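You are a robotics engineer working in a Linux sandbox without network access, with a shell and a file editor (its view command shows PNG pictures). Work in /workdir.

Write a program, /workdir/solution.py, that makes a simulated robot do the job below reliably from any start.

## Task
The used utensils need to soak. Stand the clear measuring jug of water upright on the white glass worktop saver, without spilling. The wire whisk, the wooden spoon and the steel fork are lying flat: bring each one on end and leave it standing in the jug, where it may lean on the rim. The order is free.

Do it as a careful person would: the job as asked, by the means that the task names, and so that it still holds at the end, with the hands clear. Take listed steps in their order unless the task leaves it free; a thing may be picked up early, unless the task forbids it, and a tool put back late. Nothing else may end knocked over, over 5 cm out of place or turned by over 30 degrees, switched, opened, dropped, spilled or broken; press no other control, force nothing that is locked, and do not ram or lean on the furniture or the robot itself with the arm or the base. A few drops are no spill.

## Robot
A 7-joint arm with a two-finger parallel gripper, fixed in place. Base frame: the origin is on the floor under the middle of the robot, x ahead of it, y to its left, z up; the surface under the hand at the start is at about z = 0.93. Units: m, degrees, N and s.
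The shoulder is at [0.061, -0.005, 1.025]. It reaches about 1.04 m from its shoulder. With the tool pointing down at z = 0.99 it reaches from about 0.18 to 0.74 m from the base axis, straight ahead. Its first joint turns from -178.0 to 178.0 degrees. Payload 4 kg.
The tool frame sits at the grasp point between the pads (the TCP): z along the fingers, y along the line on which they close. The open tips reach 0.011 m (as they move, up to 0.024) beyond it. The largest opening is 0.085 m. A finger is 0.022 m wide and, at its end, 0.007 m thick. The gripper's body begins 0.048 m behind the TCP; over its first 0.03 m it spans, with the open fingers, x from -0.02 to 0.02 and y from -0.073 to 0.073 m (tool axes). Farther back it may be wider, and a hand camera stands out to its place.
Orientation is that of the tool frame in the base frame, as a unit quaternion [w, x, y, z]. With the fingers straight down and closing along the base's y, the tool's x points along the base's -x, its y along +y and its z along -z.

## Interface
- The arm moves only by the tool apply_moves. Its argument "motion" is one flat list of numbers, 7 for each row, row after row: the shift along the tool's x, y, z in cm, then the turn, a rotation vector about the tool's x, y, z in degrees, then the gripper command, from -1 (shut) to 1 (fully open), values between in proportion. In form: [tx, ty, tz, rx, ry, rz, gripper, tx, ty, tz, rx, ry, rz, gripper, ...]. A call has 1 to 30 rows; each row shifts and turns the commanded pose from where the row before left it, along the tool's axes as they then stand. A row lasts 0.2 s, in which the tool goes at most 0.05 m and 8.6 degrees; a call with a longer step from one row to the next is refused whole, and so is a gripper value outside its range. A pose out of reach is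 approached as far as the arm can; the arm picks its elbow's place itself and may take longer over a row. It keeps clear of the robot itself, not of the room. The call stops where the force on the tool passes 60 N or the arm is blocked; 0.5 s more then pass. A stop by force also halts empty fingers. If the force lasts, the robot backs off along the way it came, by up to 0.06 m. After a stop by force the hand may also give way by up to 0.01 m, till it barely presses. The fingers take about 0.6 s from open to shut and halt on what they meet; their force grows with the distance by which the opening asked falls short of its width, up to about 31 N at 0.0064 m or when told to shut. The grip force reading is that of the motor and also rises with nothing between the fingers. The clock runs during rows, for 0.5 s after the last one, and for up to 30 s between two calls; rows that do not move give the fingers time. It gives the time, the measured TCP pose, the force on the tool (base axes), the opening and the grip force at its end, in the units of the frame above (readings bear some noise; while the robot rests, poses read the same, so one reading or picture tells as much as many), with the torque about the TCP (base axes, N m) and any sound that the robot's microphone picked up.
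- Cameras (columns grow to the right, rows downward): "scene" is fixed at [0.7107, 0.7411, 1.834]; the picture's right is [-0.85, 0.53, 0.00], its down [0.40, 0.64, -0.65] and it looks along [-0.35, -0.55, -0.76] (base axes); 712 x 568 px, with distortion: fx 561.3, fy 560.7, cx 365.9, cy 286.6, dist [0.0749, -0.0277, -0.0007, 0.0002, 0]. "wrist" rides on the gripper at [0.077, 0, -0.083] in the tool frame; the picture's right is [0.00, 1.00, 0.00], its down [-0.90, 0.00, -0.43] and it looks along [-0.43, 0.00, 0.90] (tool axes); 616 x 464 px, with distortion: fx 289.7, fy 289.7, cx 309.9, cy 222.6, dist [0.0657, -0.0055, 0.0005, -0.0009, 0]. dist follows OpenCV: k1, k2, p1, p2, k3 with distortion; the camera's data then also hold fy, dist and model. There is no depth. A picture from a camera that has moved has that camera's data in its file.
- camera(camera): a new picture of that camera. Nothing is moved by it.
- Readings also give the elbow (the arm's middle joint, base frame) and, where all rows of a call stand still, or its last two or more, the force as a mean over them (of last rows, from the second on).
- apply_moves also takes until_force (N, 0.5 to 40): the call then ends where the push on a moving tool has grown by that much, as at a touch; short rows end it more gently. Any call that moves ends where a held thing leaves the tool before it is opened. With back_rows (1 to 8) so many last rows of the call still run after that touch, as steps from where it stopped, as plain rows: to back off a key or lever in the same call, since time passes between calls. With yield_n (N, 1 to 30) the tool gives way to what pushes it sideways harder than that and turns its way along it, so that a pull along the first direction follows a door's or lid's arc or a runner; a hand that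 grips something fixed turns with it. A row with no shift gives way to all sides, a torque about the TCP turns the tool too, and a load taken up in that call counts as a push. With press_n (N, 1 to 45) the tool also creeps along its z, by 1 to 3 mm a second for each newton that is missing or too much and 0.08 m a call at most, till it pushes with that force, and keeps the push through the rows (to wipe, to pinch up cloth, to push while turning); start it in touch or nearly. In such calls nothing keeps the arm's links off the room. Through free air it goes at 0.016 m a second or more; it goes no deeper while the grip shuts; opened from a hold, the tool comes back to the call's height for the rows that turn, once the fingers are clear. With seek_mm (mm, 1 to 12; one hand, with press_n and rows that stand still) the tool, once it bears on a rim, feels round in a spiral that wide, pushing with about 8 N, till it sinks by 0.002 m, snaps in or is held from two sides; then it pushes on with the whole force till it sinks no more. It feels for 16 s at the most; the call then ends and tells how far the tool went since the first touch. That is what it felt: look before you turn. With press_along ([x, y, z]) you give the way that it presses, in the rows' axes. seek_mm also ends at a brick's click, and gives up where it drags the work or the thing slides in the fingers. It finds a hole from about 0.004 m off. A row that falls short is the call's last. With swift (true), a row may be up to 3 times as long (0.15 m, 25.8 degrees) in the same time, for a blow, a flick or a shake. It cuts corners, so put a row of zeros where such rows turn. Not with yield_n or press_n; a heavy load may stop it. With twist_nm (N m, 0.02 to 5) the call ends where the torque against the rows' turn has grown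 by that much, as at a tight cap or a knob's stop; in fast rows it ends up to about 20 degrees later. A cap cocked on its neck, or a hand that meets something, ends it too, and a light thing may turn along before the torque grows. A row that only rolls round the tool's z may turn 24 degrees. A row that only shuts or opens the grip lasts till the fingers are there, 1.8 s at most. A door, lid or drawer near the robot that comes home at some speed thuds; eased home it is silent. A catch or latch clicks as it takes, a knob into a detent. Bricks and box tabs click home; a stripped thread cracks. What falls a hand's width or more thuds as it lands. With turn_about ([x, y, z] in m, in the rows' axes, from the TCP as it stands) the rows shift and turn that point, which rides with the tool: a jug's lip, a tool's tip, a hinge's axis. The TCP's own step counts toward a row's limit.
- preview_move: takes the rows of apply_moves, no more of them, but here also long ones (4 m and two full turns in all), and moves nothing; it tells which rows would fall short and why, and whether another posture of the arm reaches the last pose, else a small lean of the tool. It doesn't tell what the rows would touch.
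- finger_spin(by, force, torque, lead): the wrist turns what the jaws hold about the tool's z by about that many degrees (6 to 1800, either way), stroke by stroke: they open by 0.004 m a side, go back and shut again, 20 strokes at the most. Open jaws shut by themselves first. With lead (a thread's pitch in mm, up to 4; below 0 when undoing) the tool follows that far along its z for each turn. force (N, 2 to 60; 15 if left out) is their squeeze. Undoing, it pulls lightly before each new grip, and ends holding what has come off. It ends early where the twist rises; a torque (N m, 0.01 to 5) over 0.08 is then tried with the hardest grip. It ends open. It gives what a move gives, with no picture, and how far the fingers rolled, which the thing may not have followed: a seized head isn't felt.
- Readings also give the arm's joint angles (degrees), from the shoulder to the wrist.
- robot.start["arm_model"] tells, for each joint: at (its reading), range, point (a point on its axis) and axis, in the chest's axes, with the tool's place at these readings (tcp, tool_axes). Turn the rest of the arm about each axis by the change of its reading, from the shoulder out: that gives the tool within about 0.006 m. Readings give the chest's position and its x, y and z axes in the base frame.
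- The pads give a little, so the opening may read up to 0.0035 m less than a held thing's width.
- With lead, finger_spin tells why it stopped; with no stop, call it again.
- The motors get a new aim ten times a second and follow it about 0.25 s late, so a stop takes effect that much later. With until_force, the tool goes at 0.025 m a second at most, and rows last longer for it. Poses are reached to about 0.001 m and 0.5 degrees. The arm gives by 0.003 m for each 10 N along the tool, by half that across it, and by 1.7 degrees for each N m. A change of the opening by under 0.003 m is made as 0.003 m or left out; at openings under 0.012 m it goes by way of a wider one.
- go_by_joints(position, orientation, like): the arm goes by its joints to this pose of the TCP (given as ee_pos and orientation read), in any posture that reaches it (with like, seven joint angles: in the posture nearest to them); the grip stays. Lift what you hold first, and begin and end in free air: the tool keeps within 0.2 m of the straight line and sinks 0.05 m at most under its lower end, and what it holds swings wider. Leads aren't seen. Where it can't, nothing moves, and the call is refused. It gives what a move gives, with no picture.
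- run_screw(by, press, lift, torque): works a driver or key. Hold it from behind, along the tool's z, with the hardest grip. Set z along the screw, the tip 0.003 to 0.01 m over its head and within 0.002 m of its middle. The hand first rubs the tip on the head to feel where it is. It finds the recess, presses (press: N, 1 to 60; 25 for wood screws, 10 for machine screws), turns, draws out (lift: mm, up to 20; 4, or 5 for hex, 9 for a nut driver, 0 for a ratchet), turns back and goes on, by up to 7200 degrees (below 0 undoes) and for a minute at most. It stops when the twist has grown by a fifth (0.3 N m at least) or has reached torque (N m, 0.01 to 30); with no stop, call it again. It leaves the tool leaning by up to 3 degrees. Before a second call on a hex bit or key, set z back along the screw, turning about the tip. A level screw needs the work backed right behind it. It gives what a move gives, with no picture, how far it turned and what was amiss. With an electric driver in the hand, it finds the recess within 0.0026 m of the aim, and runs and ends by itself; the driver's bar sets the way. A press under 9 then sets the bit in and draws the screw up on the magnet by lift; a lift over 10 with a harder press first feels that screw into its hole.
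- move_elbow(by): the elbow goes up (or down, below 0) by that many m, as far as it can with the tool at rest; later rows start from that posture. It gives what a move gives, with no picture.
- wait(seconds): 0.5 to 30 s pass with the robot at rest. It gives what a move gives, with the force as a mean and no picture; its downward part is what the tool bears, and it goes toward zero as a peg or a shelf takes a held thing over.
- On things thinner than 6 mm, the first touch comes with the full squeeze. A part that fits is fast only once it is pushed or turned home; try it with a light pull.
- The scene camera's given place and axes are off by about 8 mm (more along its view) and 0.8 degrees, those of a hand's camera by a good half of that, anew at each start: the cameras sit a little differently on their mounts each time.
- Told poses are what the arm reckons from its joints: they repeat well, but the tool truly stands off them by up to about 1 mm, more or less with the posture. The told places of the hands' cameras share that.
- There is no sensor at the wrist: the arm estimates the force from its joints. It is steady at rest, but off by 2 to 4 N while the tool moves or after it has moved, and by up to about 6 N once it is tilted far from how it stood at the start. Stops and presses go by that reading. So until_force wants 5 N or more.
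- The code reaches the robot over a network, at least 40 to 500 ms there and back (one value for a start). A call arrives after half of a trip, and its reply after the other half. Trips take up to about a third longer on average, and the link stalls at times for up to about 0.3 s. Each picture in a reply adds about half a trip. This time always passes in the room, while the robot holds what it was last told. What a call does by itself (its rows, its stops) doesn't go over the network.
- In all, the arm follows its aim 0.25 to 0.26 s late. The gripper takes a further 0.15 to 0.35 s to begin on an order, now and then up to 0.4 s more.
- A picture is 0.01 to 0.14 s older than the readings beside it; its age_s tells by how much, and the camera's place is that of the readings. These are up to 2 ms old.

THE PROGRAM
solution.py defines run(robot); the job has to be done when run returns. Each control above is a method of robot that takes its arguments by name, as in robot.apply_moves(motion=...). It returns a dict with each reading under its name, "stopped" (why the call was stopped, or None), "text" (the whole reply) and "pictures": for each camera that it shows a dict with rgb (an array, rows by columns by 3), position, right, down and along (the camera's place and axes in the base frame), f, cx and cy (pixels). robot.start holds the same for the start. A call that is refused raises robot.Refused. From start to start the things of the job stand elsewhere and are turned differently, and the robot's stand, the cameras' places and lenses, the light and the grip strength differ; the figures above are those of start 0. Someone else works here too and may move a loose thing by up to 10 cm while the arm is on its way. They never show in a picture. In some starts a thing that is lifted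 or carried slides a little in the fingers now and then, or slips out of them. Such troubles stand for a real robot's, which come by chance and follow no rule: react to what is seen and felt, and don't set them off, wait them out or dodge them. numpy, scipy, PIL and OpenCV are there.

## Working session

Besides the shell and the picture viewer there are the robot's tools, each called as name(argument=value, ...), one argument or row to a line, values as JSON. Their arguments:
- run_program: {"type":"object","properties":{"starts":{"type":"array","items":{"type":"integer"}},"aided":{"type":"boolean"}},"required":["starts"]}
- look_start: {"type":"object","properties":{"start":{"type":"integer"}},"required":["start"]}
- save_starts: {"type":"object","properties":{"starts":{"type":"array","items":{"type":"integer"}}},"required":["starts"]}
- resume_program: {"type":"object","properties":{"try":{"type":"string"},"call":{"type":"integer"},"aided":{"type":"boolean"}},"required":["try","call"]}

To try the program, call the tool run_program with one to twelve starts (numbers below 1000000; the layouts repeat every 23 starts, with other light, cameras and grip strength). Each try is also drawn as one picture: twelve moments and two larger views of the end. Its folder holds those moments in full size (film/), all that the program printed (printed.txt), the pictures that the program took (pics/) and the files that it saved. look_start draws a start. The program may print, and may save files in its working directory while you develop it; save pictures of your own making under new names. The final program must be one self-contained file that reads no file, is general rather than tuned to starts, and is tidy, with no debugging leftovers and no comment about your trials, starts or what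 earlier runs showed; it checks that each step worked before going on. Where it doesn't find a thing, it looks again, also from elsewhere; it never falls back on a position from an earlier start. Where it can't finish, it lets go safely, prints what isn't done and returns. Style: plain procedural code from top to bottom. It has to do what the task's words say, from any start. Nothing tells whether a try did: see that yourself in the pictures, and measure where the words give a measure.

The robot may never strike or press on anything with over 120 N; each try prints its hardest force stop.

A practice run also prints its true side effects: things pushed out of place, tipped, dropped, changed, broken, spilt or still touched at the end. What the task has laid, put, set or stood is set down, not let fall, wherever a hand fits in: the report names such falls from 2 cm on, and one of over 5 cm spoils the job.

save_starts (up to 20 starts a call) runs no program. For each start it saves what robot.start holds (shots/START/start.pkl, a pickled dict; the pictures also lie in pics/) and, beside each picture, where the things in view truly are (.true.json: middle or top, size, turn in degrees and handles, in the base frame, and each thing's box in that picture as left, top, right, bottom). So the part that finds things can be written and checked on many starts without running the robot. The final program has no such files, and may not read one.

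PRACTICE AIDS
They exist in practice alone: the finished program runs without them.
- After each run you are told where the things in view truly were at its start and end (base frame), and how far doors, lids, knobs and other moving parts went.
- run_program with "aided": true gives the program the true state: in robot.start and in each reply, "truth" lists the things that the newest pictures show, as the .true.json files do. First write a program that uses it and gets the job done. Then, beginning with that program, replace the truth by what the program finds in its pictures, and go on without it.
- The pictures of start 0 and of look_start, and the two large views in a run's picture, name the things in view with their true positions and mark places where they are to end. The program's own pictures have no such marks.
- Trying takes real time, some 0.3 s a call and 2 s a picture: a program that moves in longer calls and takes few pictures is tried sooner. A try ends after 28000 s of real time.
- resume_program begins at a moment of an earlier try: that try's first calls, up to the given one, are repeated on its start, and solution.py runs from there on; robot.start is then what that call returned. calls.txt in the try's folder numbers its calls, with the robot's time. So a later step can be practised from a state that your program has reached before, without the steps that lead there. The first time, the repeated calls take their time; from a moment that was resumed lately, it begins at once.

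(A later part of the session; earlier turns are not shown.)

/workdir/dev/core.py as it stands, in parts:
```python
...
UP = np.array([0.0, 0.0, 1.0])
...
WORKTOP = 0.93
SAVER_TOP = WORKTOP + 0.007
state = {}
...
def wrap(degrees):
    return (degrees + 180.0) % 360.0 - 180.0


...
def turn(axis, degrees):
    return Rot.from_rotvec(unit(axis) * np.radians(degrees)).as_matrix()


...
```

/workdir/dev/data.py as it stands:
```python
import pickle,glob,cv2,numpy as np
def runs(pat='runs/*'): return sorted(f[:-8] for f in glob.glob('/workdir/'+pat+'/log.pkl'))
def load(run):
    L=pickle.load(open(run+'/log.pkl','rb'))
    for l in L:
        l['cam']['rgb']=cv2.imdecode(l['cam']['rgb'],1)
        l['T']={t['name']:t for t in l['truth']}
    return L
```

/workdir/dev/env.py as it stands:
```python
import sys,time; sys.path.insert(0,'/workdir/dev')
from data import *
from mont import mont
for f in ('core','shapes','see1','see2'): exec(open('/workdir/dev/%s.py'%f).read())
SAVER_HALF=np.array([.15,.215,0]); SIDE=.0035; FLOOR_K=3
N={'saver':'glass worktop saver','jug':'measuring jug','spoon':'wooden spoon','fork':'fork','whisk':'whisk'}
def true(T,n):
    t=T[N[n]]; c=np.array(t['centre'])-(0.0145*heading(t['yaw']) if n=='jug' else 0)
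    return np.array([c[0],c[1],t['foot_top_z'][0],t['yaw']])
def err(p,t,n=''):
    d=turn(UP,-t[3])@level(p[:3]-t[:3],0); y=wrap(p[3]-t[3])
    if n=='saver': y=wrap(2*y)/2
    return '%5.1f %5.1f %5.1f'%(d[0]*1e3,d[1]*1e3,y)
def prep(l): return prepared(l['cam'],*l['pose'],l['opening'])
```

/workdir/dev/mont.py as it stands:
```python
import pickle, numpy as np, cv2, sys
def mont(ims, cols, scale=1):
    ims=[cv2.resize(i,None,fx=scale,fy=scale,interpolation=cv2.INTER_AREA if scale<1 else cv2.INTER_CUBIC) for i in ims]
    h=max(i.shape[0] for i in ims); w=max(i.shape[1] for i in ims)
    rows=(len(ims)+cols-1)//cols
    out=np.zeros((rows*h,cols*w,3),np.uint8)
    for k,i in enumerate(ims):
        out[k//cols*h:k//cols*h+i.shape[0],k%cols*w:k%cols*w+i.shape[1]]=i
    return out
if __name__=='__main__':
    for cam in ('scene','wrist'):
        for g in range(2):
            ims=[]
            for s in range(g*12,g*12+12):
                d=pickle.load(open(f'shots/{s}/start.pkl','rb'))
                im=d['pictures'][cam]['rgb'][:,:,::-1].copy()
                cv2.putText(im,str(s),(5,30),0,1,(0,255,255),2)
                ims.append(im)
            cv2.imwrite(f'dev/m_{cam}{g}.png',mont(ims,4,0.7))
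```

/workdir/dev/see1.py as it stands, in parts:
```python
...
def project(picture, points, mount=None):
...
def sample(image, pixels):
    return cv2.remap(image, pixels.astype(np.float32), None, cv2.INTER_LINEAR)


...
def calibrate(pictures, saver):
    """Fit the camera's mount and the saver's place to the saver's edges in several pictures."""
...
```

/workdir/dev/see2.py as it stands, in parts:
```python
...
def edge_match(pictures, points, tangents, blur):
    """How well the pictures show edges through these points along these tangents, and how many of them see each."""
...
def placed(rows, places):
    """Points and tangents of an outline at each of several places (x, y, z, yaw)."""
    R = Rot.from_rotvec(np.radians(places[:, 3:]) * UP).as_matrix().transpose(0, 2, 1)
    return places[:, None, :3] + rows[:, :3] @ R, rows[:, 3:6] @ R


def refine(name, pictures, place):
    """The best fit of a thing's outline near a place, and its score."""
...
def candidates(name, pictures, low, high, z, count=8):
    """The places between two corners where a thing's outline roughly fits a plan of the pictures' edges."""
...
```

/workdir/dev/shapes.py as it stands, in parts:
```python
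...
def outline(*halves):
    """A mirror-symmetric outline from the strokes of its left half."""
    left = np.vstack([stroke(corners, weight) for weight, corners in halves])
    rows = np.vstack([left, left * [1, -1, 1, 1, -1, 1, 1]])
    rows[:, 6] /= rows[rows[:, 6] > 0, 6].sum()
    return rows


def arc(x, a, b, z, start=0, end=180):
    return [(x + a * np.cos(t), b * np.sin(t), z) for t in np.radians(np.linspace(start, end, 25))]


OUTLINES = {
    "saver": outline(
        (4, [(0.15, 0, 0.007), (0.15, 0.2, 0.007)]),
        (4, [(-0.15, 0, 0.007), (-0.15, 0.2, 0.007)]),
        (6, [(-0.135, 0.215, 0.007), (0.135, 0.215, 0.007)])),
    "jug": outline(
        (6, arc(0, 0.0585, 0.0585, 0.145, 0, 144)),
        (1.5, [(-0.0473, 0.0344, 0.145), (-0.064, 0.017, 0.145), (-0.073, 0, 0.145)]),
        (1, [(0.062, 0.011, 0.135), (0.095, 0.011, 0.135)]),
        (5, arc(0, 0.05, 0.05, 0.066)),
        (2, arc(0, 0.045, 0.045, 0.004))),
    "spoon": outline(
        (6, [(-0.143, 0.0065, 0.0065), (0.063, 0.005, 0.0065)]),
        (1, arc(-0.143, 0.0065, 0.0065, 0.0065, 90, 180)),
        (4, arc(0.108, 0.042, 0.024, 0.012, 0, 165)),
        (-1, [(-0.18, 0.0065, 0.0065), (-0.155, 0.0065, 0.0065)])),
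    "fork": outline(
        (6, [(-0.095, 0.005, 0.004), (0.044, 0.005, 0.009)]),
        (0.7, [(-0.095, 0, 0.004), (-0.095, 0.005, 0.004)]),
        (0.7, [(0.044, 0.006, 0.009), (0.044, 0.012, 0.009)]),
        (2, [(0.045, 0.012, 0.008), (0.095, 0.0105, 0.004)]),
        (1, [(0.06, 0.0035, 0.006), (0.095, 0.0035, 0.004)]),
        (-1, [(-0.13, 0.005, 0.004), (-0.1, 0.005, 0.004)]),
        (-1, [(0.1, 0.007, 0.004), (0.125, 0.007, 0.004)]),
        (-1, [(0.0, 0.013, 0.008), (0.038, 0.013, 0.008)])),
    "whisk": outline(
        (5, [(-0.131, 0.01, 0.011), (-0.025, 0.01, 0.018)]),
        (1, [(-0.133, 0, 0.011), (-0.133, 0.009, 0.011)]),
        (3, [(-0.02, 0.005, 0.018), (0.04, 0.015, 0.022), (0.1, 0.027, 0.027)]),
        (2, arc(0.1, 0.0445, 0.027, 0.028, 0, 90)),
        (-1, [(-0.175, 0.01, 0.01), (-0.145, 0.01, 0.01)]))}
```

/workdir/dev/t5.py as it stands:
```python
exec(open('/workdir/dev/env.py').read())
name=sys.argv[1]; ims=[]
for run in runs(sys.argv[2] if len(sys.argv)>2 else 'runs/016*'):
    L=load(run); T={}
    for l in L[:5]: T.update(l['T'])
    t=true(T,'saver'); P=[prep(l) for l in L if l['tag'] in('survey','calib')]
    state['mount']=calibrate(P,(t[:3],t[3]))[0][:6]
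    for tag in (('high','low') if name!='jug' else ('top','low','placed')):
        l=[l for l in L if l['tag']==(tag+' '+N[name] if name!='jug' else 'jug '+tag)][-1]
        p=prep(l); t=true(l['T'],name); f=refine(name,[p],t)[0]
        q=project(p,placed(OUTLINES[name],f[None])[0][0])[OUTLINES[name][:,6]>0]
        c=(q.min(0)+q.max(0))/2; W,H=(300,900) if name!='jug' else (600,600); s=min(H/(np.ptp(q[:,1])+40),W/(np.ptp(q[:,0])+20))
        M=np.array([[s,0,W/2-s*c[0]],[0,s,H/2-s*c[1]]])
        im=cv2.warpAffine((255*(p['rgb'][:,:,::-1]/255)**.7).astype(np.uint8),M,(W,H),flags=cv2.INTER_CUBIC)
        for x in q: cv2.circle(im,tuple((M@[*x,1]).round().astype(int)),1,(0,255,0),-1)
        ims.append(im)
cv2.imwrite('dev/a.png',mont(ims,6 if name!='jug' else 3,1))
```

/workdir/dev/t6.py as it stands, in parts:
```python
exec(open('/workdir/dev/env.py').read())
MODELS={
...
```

```bash
cd /workdir; python3 - <<'E'
s=open('dev/shapes.py').read()
i=s.index('OUTLINES = {')
s=s[:i]+'''OUTLINES = {
    "jug": outline(
        (6, arc(0, 0.059, 0.059, 0.145, 0, 144)),
        (1.5, [(-0.0477, 0.0347, 0.145), (-0.0635, 0.016, 0.145), (-0.073, 0, 0.145)]),
        (1, [(0.062, 0.011, 0.134), (0.09, 0.011, 0.134)]),
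        (5, arc(0, 0.0525, 0.0525, 0.069)),
        (2, arc(0, 0.05, 0.05, 0.008))),
    "spoon": outline(
        (6, [(-0.143, 0.0065, 0.0075), (0.063, 0.0055, 0.0085)]),
        (1, arc(-0.143, 0.0065, 0.0065, 0.0075, 90, 180)),
        (4, arc(0.108, 0.043, 0.0245, 0.01, 0, 165)),
        (-1, [(-0.18, 0.0065, 0.0075), (-0.155, 0.0065, 0.0075)])),
    "fork": outline(
        (6, [(-0.095, 0.005, 0.0045), (0.041, 0.005, 0.011)]),
        (0.7, [(-0.095, 0, 0.0045), (-0.095, 0.005, 0.0045)]),
        (0.7, [(0.042, 0.006, 0.011), (0.042, 0.012, 0.011)]),
        (0.7, [(0.058, 0, 0.0065), (0.058, 0.009, 0.0065)]),
        (2, [(0.043, 0.0115, 0.011), (0.058, 0.0115, 0.0065), (0.095, 0.0115, 0.007)]),
        (1, [(0.06, 0.0035, 0.006), (0.095, 0.0035, 0.007)]),
        (-1, [(-0.13, 0.005, 0.0045), (-0.1, 0.005, 0.0045)]),
        (-1, [(0.1, 0.007, 0.007), (0.125, 0.007, 0.007)]),
        (-1, [(0.0, 0.013, 0.01), (0.036, 0.013, 0.01)])),
    "whisk": outline(
        (5, [(-0.13, 0.009, 0.012), (-0.022, 0.009, 0.02)]),
        (1, [(-0.13, 0, 0.016), (-0.13, 0.008, 0.012)]),
        (0.7, [(-0.018, 0, 0.024), (-0.018, 0.007, 0.02)]),
        (3, [(-0.016, 0.004, 0.02), (0.04, 0.0165, 0.025), (0.1, 0.026, 0.03)]),
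        (2, arc(0.1, 0.0445, 0.026, 0.03, 0, 90)),
        (-1, [(-0.175, 0.01, 0.01), (-0.145, 0.01, 0.01)]))}
'''
open('dev/shapes.py','w').write(s)
E
python3 dev/t5.py jug 'runs/016_start[09]'; cp dev/a.png dev/b.png;  python3 dev/t5.py fork 'runs/011*'; python3 -c "
import cv2,numpy as np
a=cv2.imread('dev/a.png')[:,:600]; b=cv2.imread('dev/b.png'); a=cv2.resize(a,None,fx=4/3,fy=4/3)
cv2.imwrite('dev/a.png',cv2.resize(np.hstack([b,a]),None,fx=.75,fy=.75))"
```

```text
(no output)
```

View /workdir/dev/a.png

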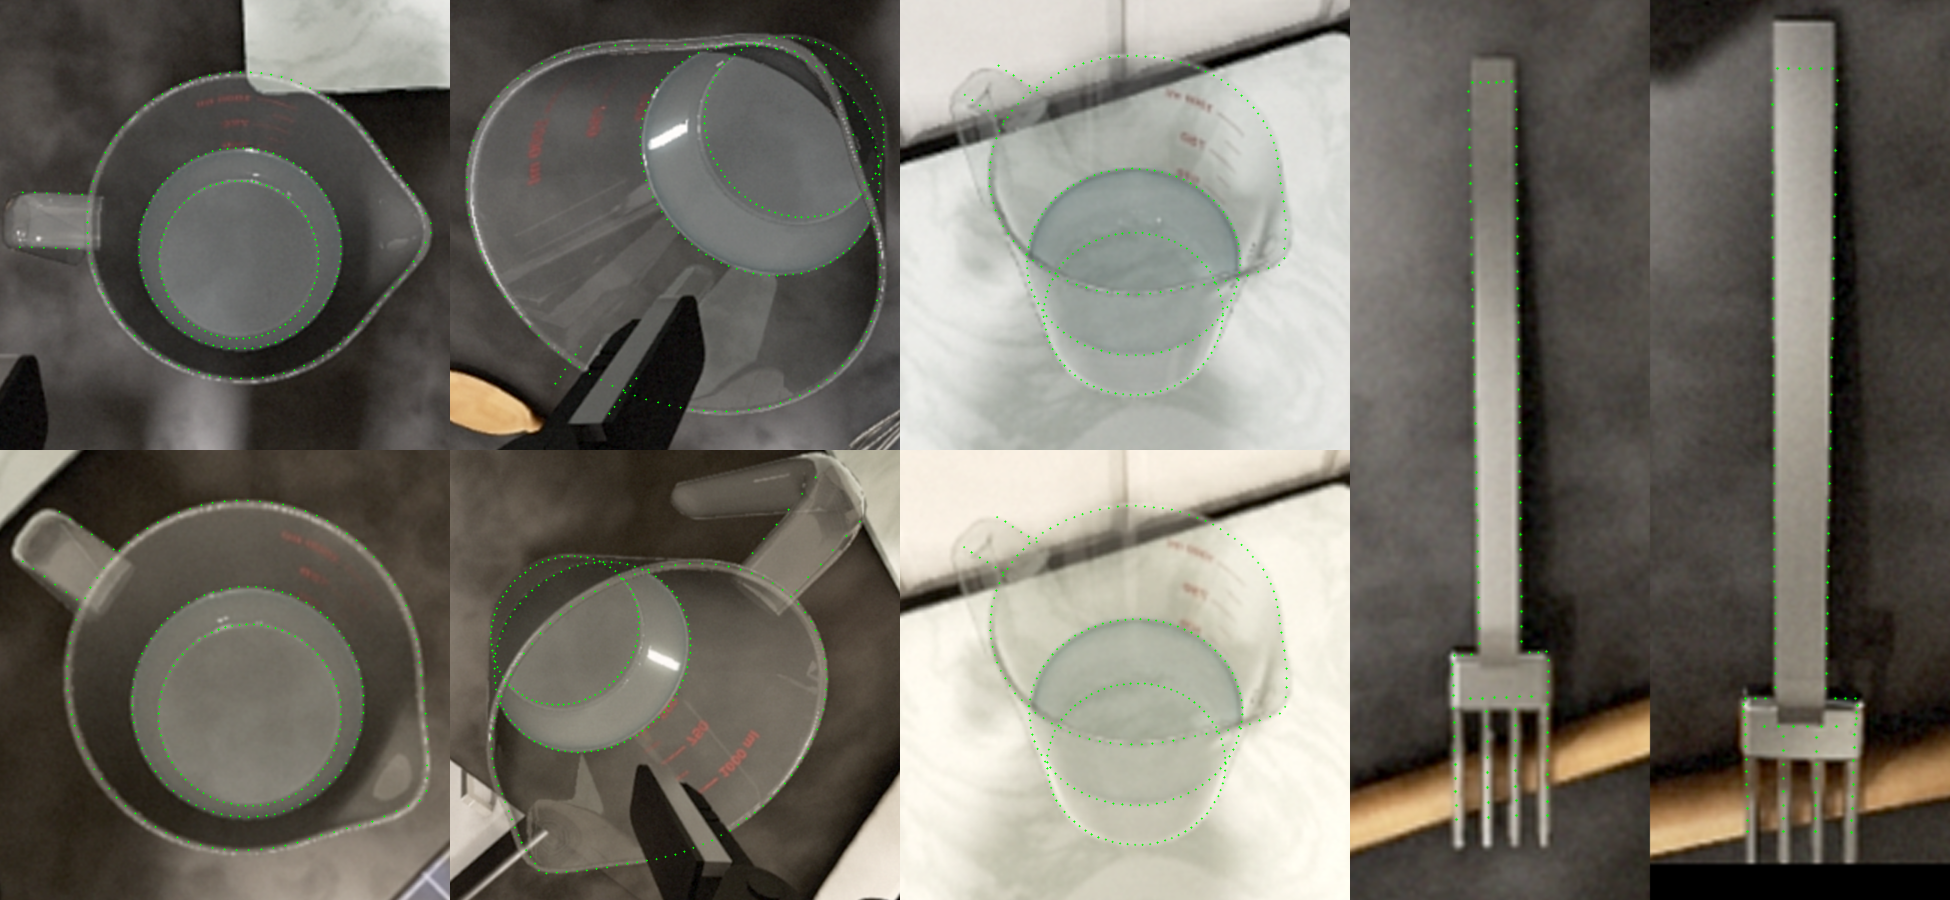

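```bash
cd /workdir; cat >> dev/see2.py <<'E'


def find_saver(pictures):
    """The place of the best light oblong of the saver's size in darker surroundings, if there is one."""
    cell = 0.005
    xs, ys = np.arange(-0.5, 1.2, cell), np.arange(-1.2, 1.2, cell)
    points = np.stack(np.meshgrid(xs, ys, SAVER_TOP, indexing="ij"), -1)[:, :, 0]
    total = seen = 0
    for picture in pictures:
        pixels = project(picture, points)
        free = sample(picture["free"], pixels)
        total, seen = total + sample(picture["colour"].mean(2), pixels) * free, seen + free
    light = total / np.maximum(seen, 1)
    plan = np.clip(light / np.percentile(light[seen > 0.5], 97) * 4 - 2, -1, 1) * np.minimum(seen, 1)
    offsets = np.mgrid[-58:59, -58:59, 0:1].transpose(1, 2, 3, 0)[:, :, 0] * cell
    fits = []
    for yaw in range(0, 180, 2):
        beyond = (np.abs(offsets @ turn(UP, yaw)) - SAVER_HALF)[..., :2].max(2)
        inside, around = beyond < 0, (beyond > 0) & (beyond < 0.025)
        template = (inside / inside.sum() - around / around.sum()) / 2
        scores = cv2.matchTemplate(plan.astype(np.float32), template.astype(np.float32), cv2.TM_CCORR)
        i, j = np.unravel_index(np.argmax(scores), scores.shape)
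        fits.append((scores[i, j], xs[i + 58], ys[j + 58], WORKTOP, yaw))
    return np.array(max(fits)[1:]), max(fits)[0], max(f[0] for f in fits if np.hypot(f[1]-max(fits)[1],f[2]-max(fits)[2])>.1 or abs(wrap(2*(f[4]-max(fits)[4])))>60)
E
cat > dev/t7.py <<'E'
exec(open('/workdir/dev/env.py').read())
np.set_printoptions(precision=2,suppress=True,linewidth=200)
def parts(n,P,f):
    rows=OUTLINES[n]; m,s=edge_match(P,*placed(rows,f[None]),0.0008); m=np.tanh(m[0]*1.2)
    w=rows[:,6]; cut=np.r_[0,np.nonzero(np.diff(w))[0]+1,len(w)]
    v=np.array([m[a:b].mean() for a,b in zip(cut,cut[1:])]); return v
for run in runs():
    L=load(run); T={}
    for l in L[:5]: T.update(l['T'])
    t=true(T,'saver'); P=[prep(l) for l in L if l['tag'] in('survey','calib')]; state['mount']=np.zeros(6)
    t0=time.time(); s=find_saver(P[:4]); print(run,err(s[0],t,'saver'),s[1:],time.time()-t0)
    state['mount']=calibrate(P,(s[0][:3],s[0][3]))[0][:6]
    P=P[:4]
    for n in ('fork','whisk'):
        C=candidates(n,P,(-0.1,-0.7),(0.85,0.8),WORKTOP,12)
        R=sorted([refine(n,P,c)+(k,) for k,c in enumerate(C)],key=lambda r:-r[1]); t=true(T,n)
        for r in [R[0]]+[r for r in R if np.linalg.norm(r[0][:2]-t[:2])>0.02][:3]: print('  ',n,r[3],r[0][[0,1,3]],'%.2f'%r[1],parts(n,P,r[0]))
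E
python3 dev/t7.py
```

```text
/workdir/runs/011_start14   8.0  -0.1  -1.0 (np.float32(0.84257257), np.float32(0.47643244)) 0.2062394618988037
   fork 0 [  0.57   0.47 247.03] 0.81 [ 0.98  0.46  0.6   0.66 -0.03 -0.23  0.13  0.96  0.62  0.61  0.61 -0.17 -0.08  0.08]
   fork 1 [  0.44   0.33 353.82] 0.64 [ 0.96 -0.25  0.77  0.21 -0.4   0.24  0.05  0.92 -0.09  0.28  0.94 -0.47  0.02  0.15]
   fork 5 [  0.43   0.33 353.55] 0.56 [ 0.9  -0.42  0.83  0.25 -0.45  0.19  0.05  0.84 -0.41  0.32  0.9  -0.48  0.2   0.17]
   fork 3 [  0.46   0.33 177.4 ] 0.52 [ 0.97 -0.5   0.18  0.99  0.22  0.03  0.19  0.96 -0.66  0.77  0.03  0.06 -0.06  0.03]
   whisk 0 [ 0.56  0.13 19.86] 0.89 [ 0.97  0.95  0.78  0.83  0.79 -0.16  0.99  0.61  0.75  0.77  0.89 -0.14]
   whisk 6 [ 0.3   0.34 88.97] 0.50 [ 0.9   0.75  0.05  0.16  0.14  0.34  0.77  0.36 -0.11  0.5   0.21 -0.01]
   whisk 2 [  0.47   0.32 355.99] 0.49 [ 0.9   0.78 -0.55  0.16  0.31 -0.4   0.61 -0.05 -0.73  0.52  0.28 -0.43]
   whisk 5 [  0.3    0.27 271.33] 0.47 [ 0.57  0.74 -0.03  0.62  0.31  0.56  0.92  0.55 -0.01  0.15  0.    0.13]
/workdir/runs/016_start0  -6.9   5.1  -1.0 (np.float32(0.9224833), np.float32(0.47570843)) 0.18511414527893066
   fork 1 [  0.31   0.54 175.84] 0.74 [ 0.99  0.54  0.52  0.45 -0.13  0.02  0.14  0.98  0.43  0.43  0.54 -0.07  0.41  0.02]
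   fork 0 [ 0.36  0.32 -0.9 ] 0.55 [ 0.97 -0.24  0.48  0.16  0.04  0.58  0.08  0.92 -0.05  0.26  0.98  0.33 -0.01  0.1 ]
   fork 2 [  0.39   0.32 182.28] 0.54 [ 0.95 -0.28  0.03  0.99  0.26 -0.04  0.11  0.92 -0.44  0.84  0.04  0.16 -0.03  0.1 ]
   fork 7 [ 0.24  0.07 92.69] 0.47 [ 0.74 -0.34  0.8   0.79 -0.03  0.54  0.52  0.91 -0.69  0.7   0.61 -0.18  0.7   0.02]
   whisk 0 [ 0.24  0.1  90.36] 0.75 [ 0.68  0.37  0.35  0.8   0.77 -0.1   0.98  0.3   0.19  0.72  0.93 -0.24]
   whisk 11 [ 0.81 -0.23 96.08] 0.45 [ 0.97 -0.45 -0.64  0.26 -0.05  0.03  0.84 -0.04 -0.49  0.57  0.18  0.  ]
   whisk 2 [ 0.82 -0.26 89.32] 0.44 [ 0.75  0.   -0.32  0.78  0.43 -0.    0.51  0.    0.89  0.03  0.09  0.  ]
   whisk 5 [  0.82  -0.14 273.08] 0.44 [ 0.81 -0.14 -0.62  0.08  0.08  0.19  0.66 -0.05 -0.73  0.82  0.6  -0.1 ]
/workdir/runs/016_start21  10.6   1.9   0.0 (np.float32(0.81786895), np.float32(0.44608164)) 0.19061017036437988
   fork 0 [  0.63   0.04 322.75] 0.78 [ 0.96  0.25  0.94  0.35 -0.03 -0.14  0.06  0.97  0.7   0.52  0.45 -0.07 -0.1   0.35]
   fork 1 [  0.48  -0.06 308.24] 0.62 [ 0.86 -0.34  0.94  0.25 -0.45  0.35  0.17  0.95 -0.05  0.17  0.96 -0.48  0.11  0.06]
   fork 5 [ -0.04   0.59 319.25] 0.53 [ 0.9   0.2  -0.02 -0.1   0.   -0.4  -0.16  0.77 -0.39  0.81  0.03  0.   -0.31  0.19]
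   fork 10 [ 0.37  0.   46.03] 0.52 [ 0.75 -0.11  0.49  0.83 -0.2   0.24  0.07  0.83 -0.32  0.43  0.93 -0.13  0.71 -0.06]
   whisk 0 [  0.39  -0.16 317.93] 0.69 [ 0.97  0.48  0.12  0.57  0.82 -0.23  0.77  0.1  -0.08  0.52  0.76 -0.1 ]
   whisk 1 [  0.73   0.4  222.03] 0.57 [ 0.95 -0.06 -0.16  0.57  0.45  0.    0.96 -0.01 -0.04  0.36  0.19  0.  ]
   whisk 2 [ 0.41  0.01 45.43] 0.45 [ 0.85  0.98  0.11  0.69  0.42  0.63  0.17  0.98  0.64  0.14  0.16 -0.05]
   whisk 3 [  0.51  -0.1  308.67] 0.42 [ 0.11 -0.64 -0.62  0.33  0.82 -0.35  0.97 -0.52 -0.75  0.5   0.8  -0.36]
/workdir/runs/016_start9  -7.1  -4.9  -1.0 (np.float32(0.87578565), np.float32(0.45769787)) 0.19377446174621582
   fork 0 [  0.51   0.48 182.33] 0.81 [ 0.99  0.64  0.74  0.5   0.   -0.05  0.33  0.99  0.47  0.81  0.52 -0.11  0.03  0.11]
   fork 3 [  0.49   0.36 227.28] 0.55 [ 0.81 -0.22  0.75  0.57 -0.13  0.76  0.42  0.97 -0.09  0.08  0.99 -0.18  0.06  0.19]
   fork 2 [ 0.47  0.34 49.43] 0.51 [ 0.97 -0.37  0.19  0.99  0.07  0.11  0.18  0.83 -0.47  0.93  0.12  0.02  0.2   0.48]
   fork 1 [ 0.56  0.48 -0.58] 0.51 [ 0.95  0.13 -0.09  0.12  0.32 -0.03  0.02  0.97 -0.03  0.08  0.01  0.13  0.05  0.11]
   whisk 0 [0.42 0.12 2.9 ] 0.78 [ 0.95  0.71  0.55  0.59  0.8  -0.01  0.97  0.56  0.59  0.59  0.65 -0.02]
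   whisk 7 [  0.47   0.33 228.88] 0.52 [ 0.88  0.82 -0.74  0.45  0.24 -0.09  0.79  0.57 -0.54  0.29  0.21 -0.08]
   whisk 4 [  0.45   0.31 229.09] 0.50 [ 0.88 -0.54 -0.75  0.53  0.99  0.14  0.77 -0.81 -0.57  0.32  0.69 -0.02]
   whisk 6 [  0.27   0.11 181.13] 0.48 [ 0.95  0.65  0.81 -0.02  0.    0.31  0.97  0.52  0.8   0.03  0.18  0.76]
```

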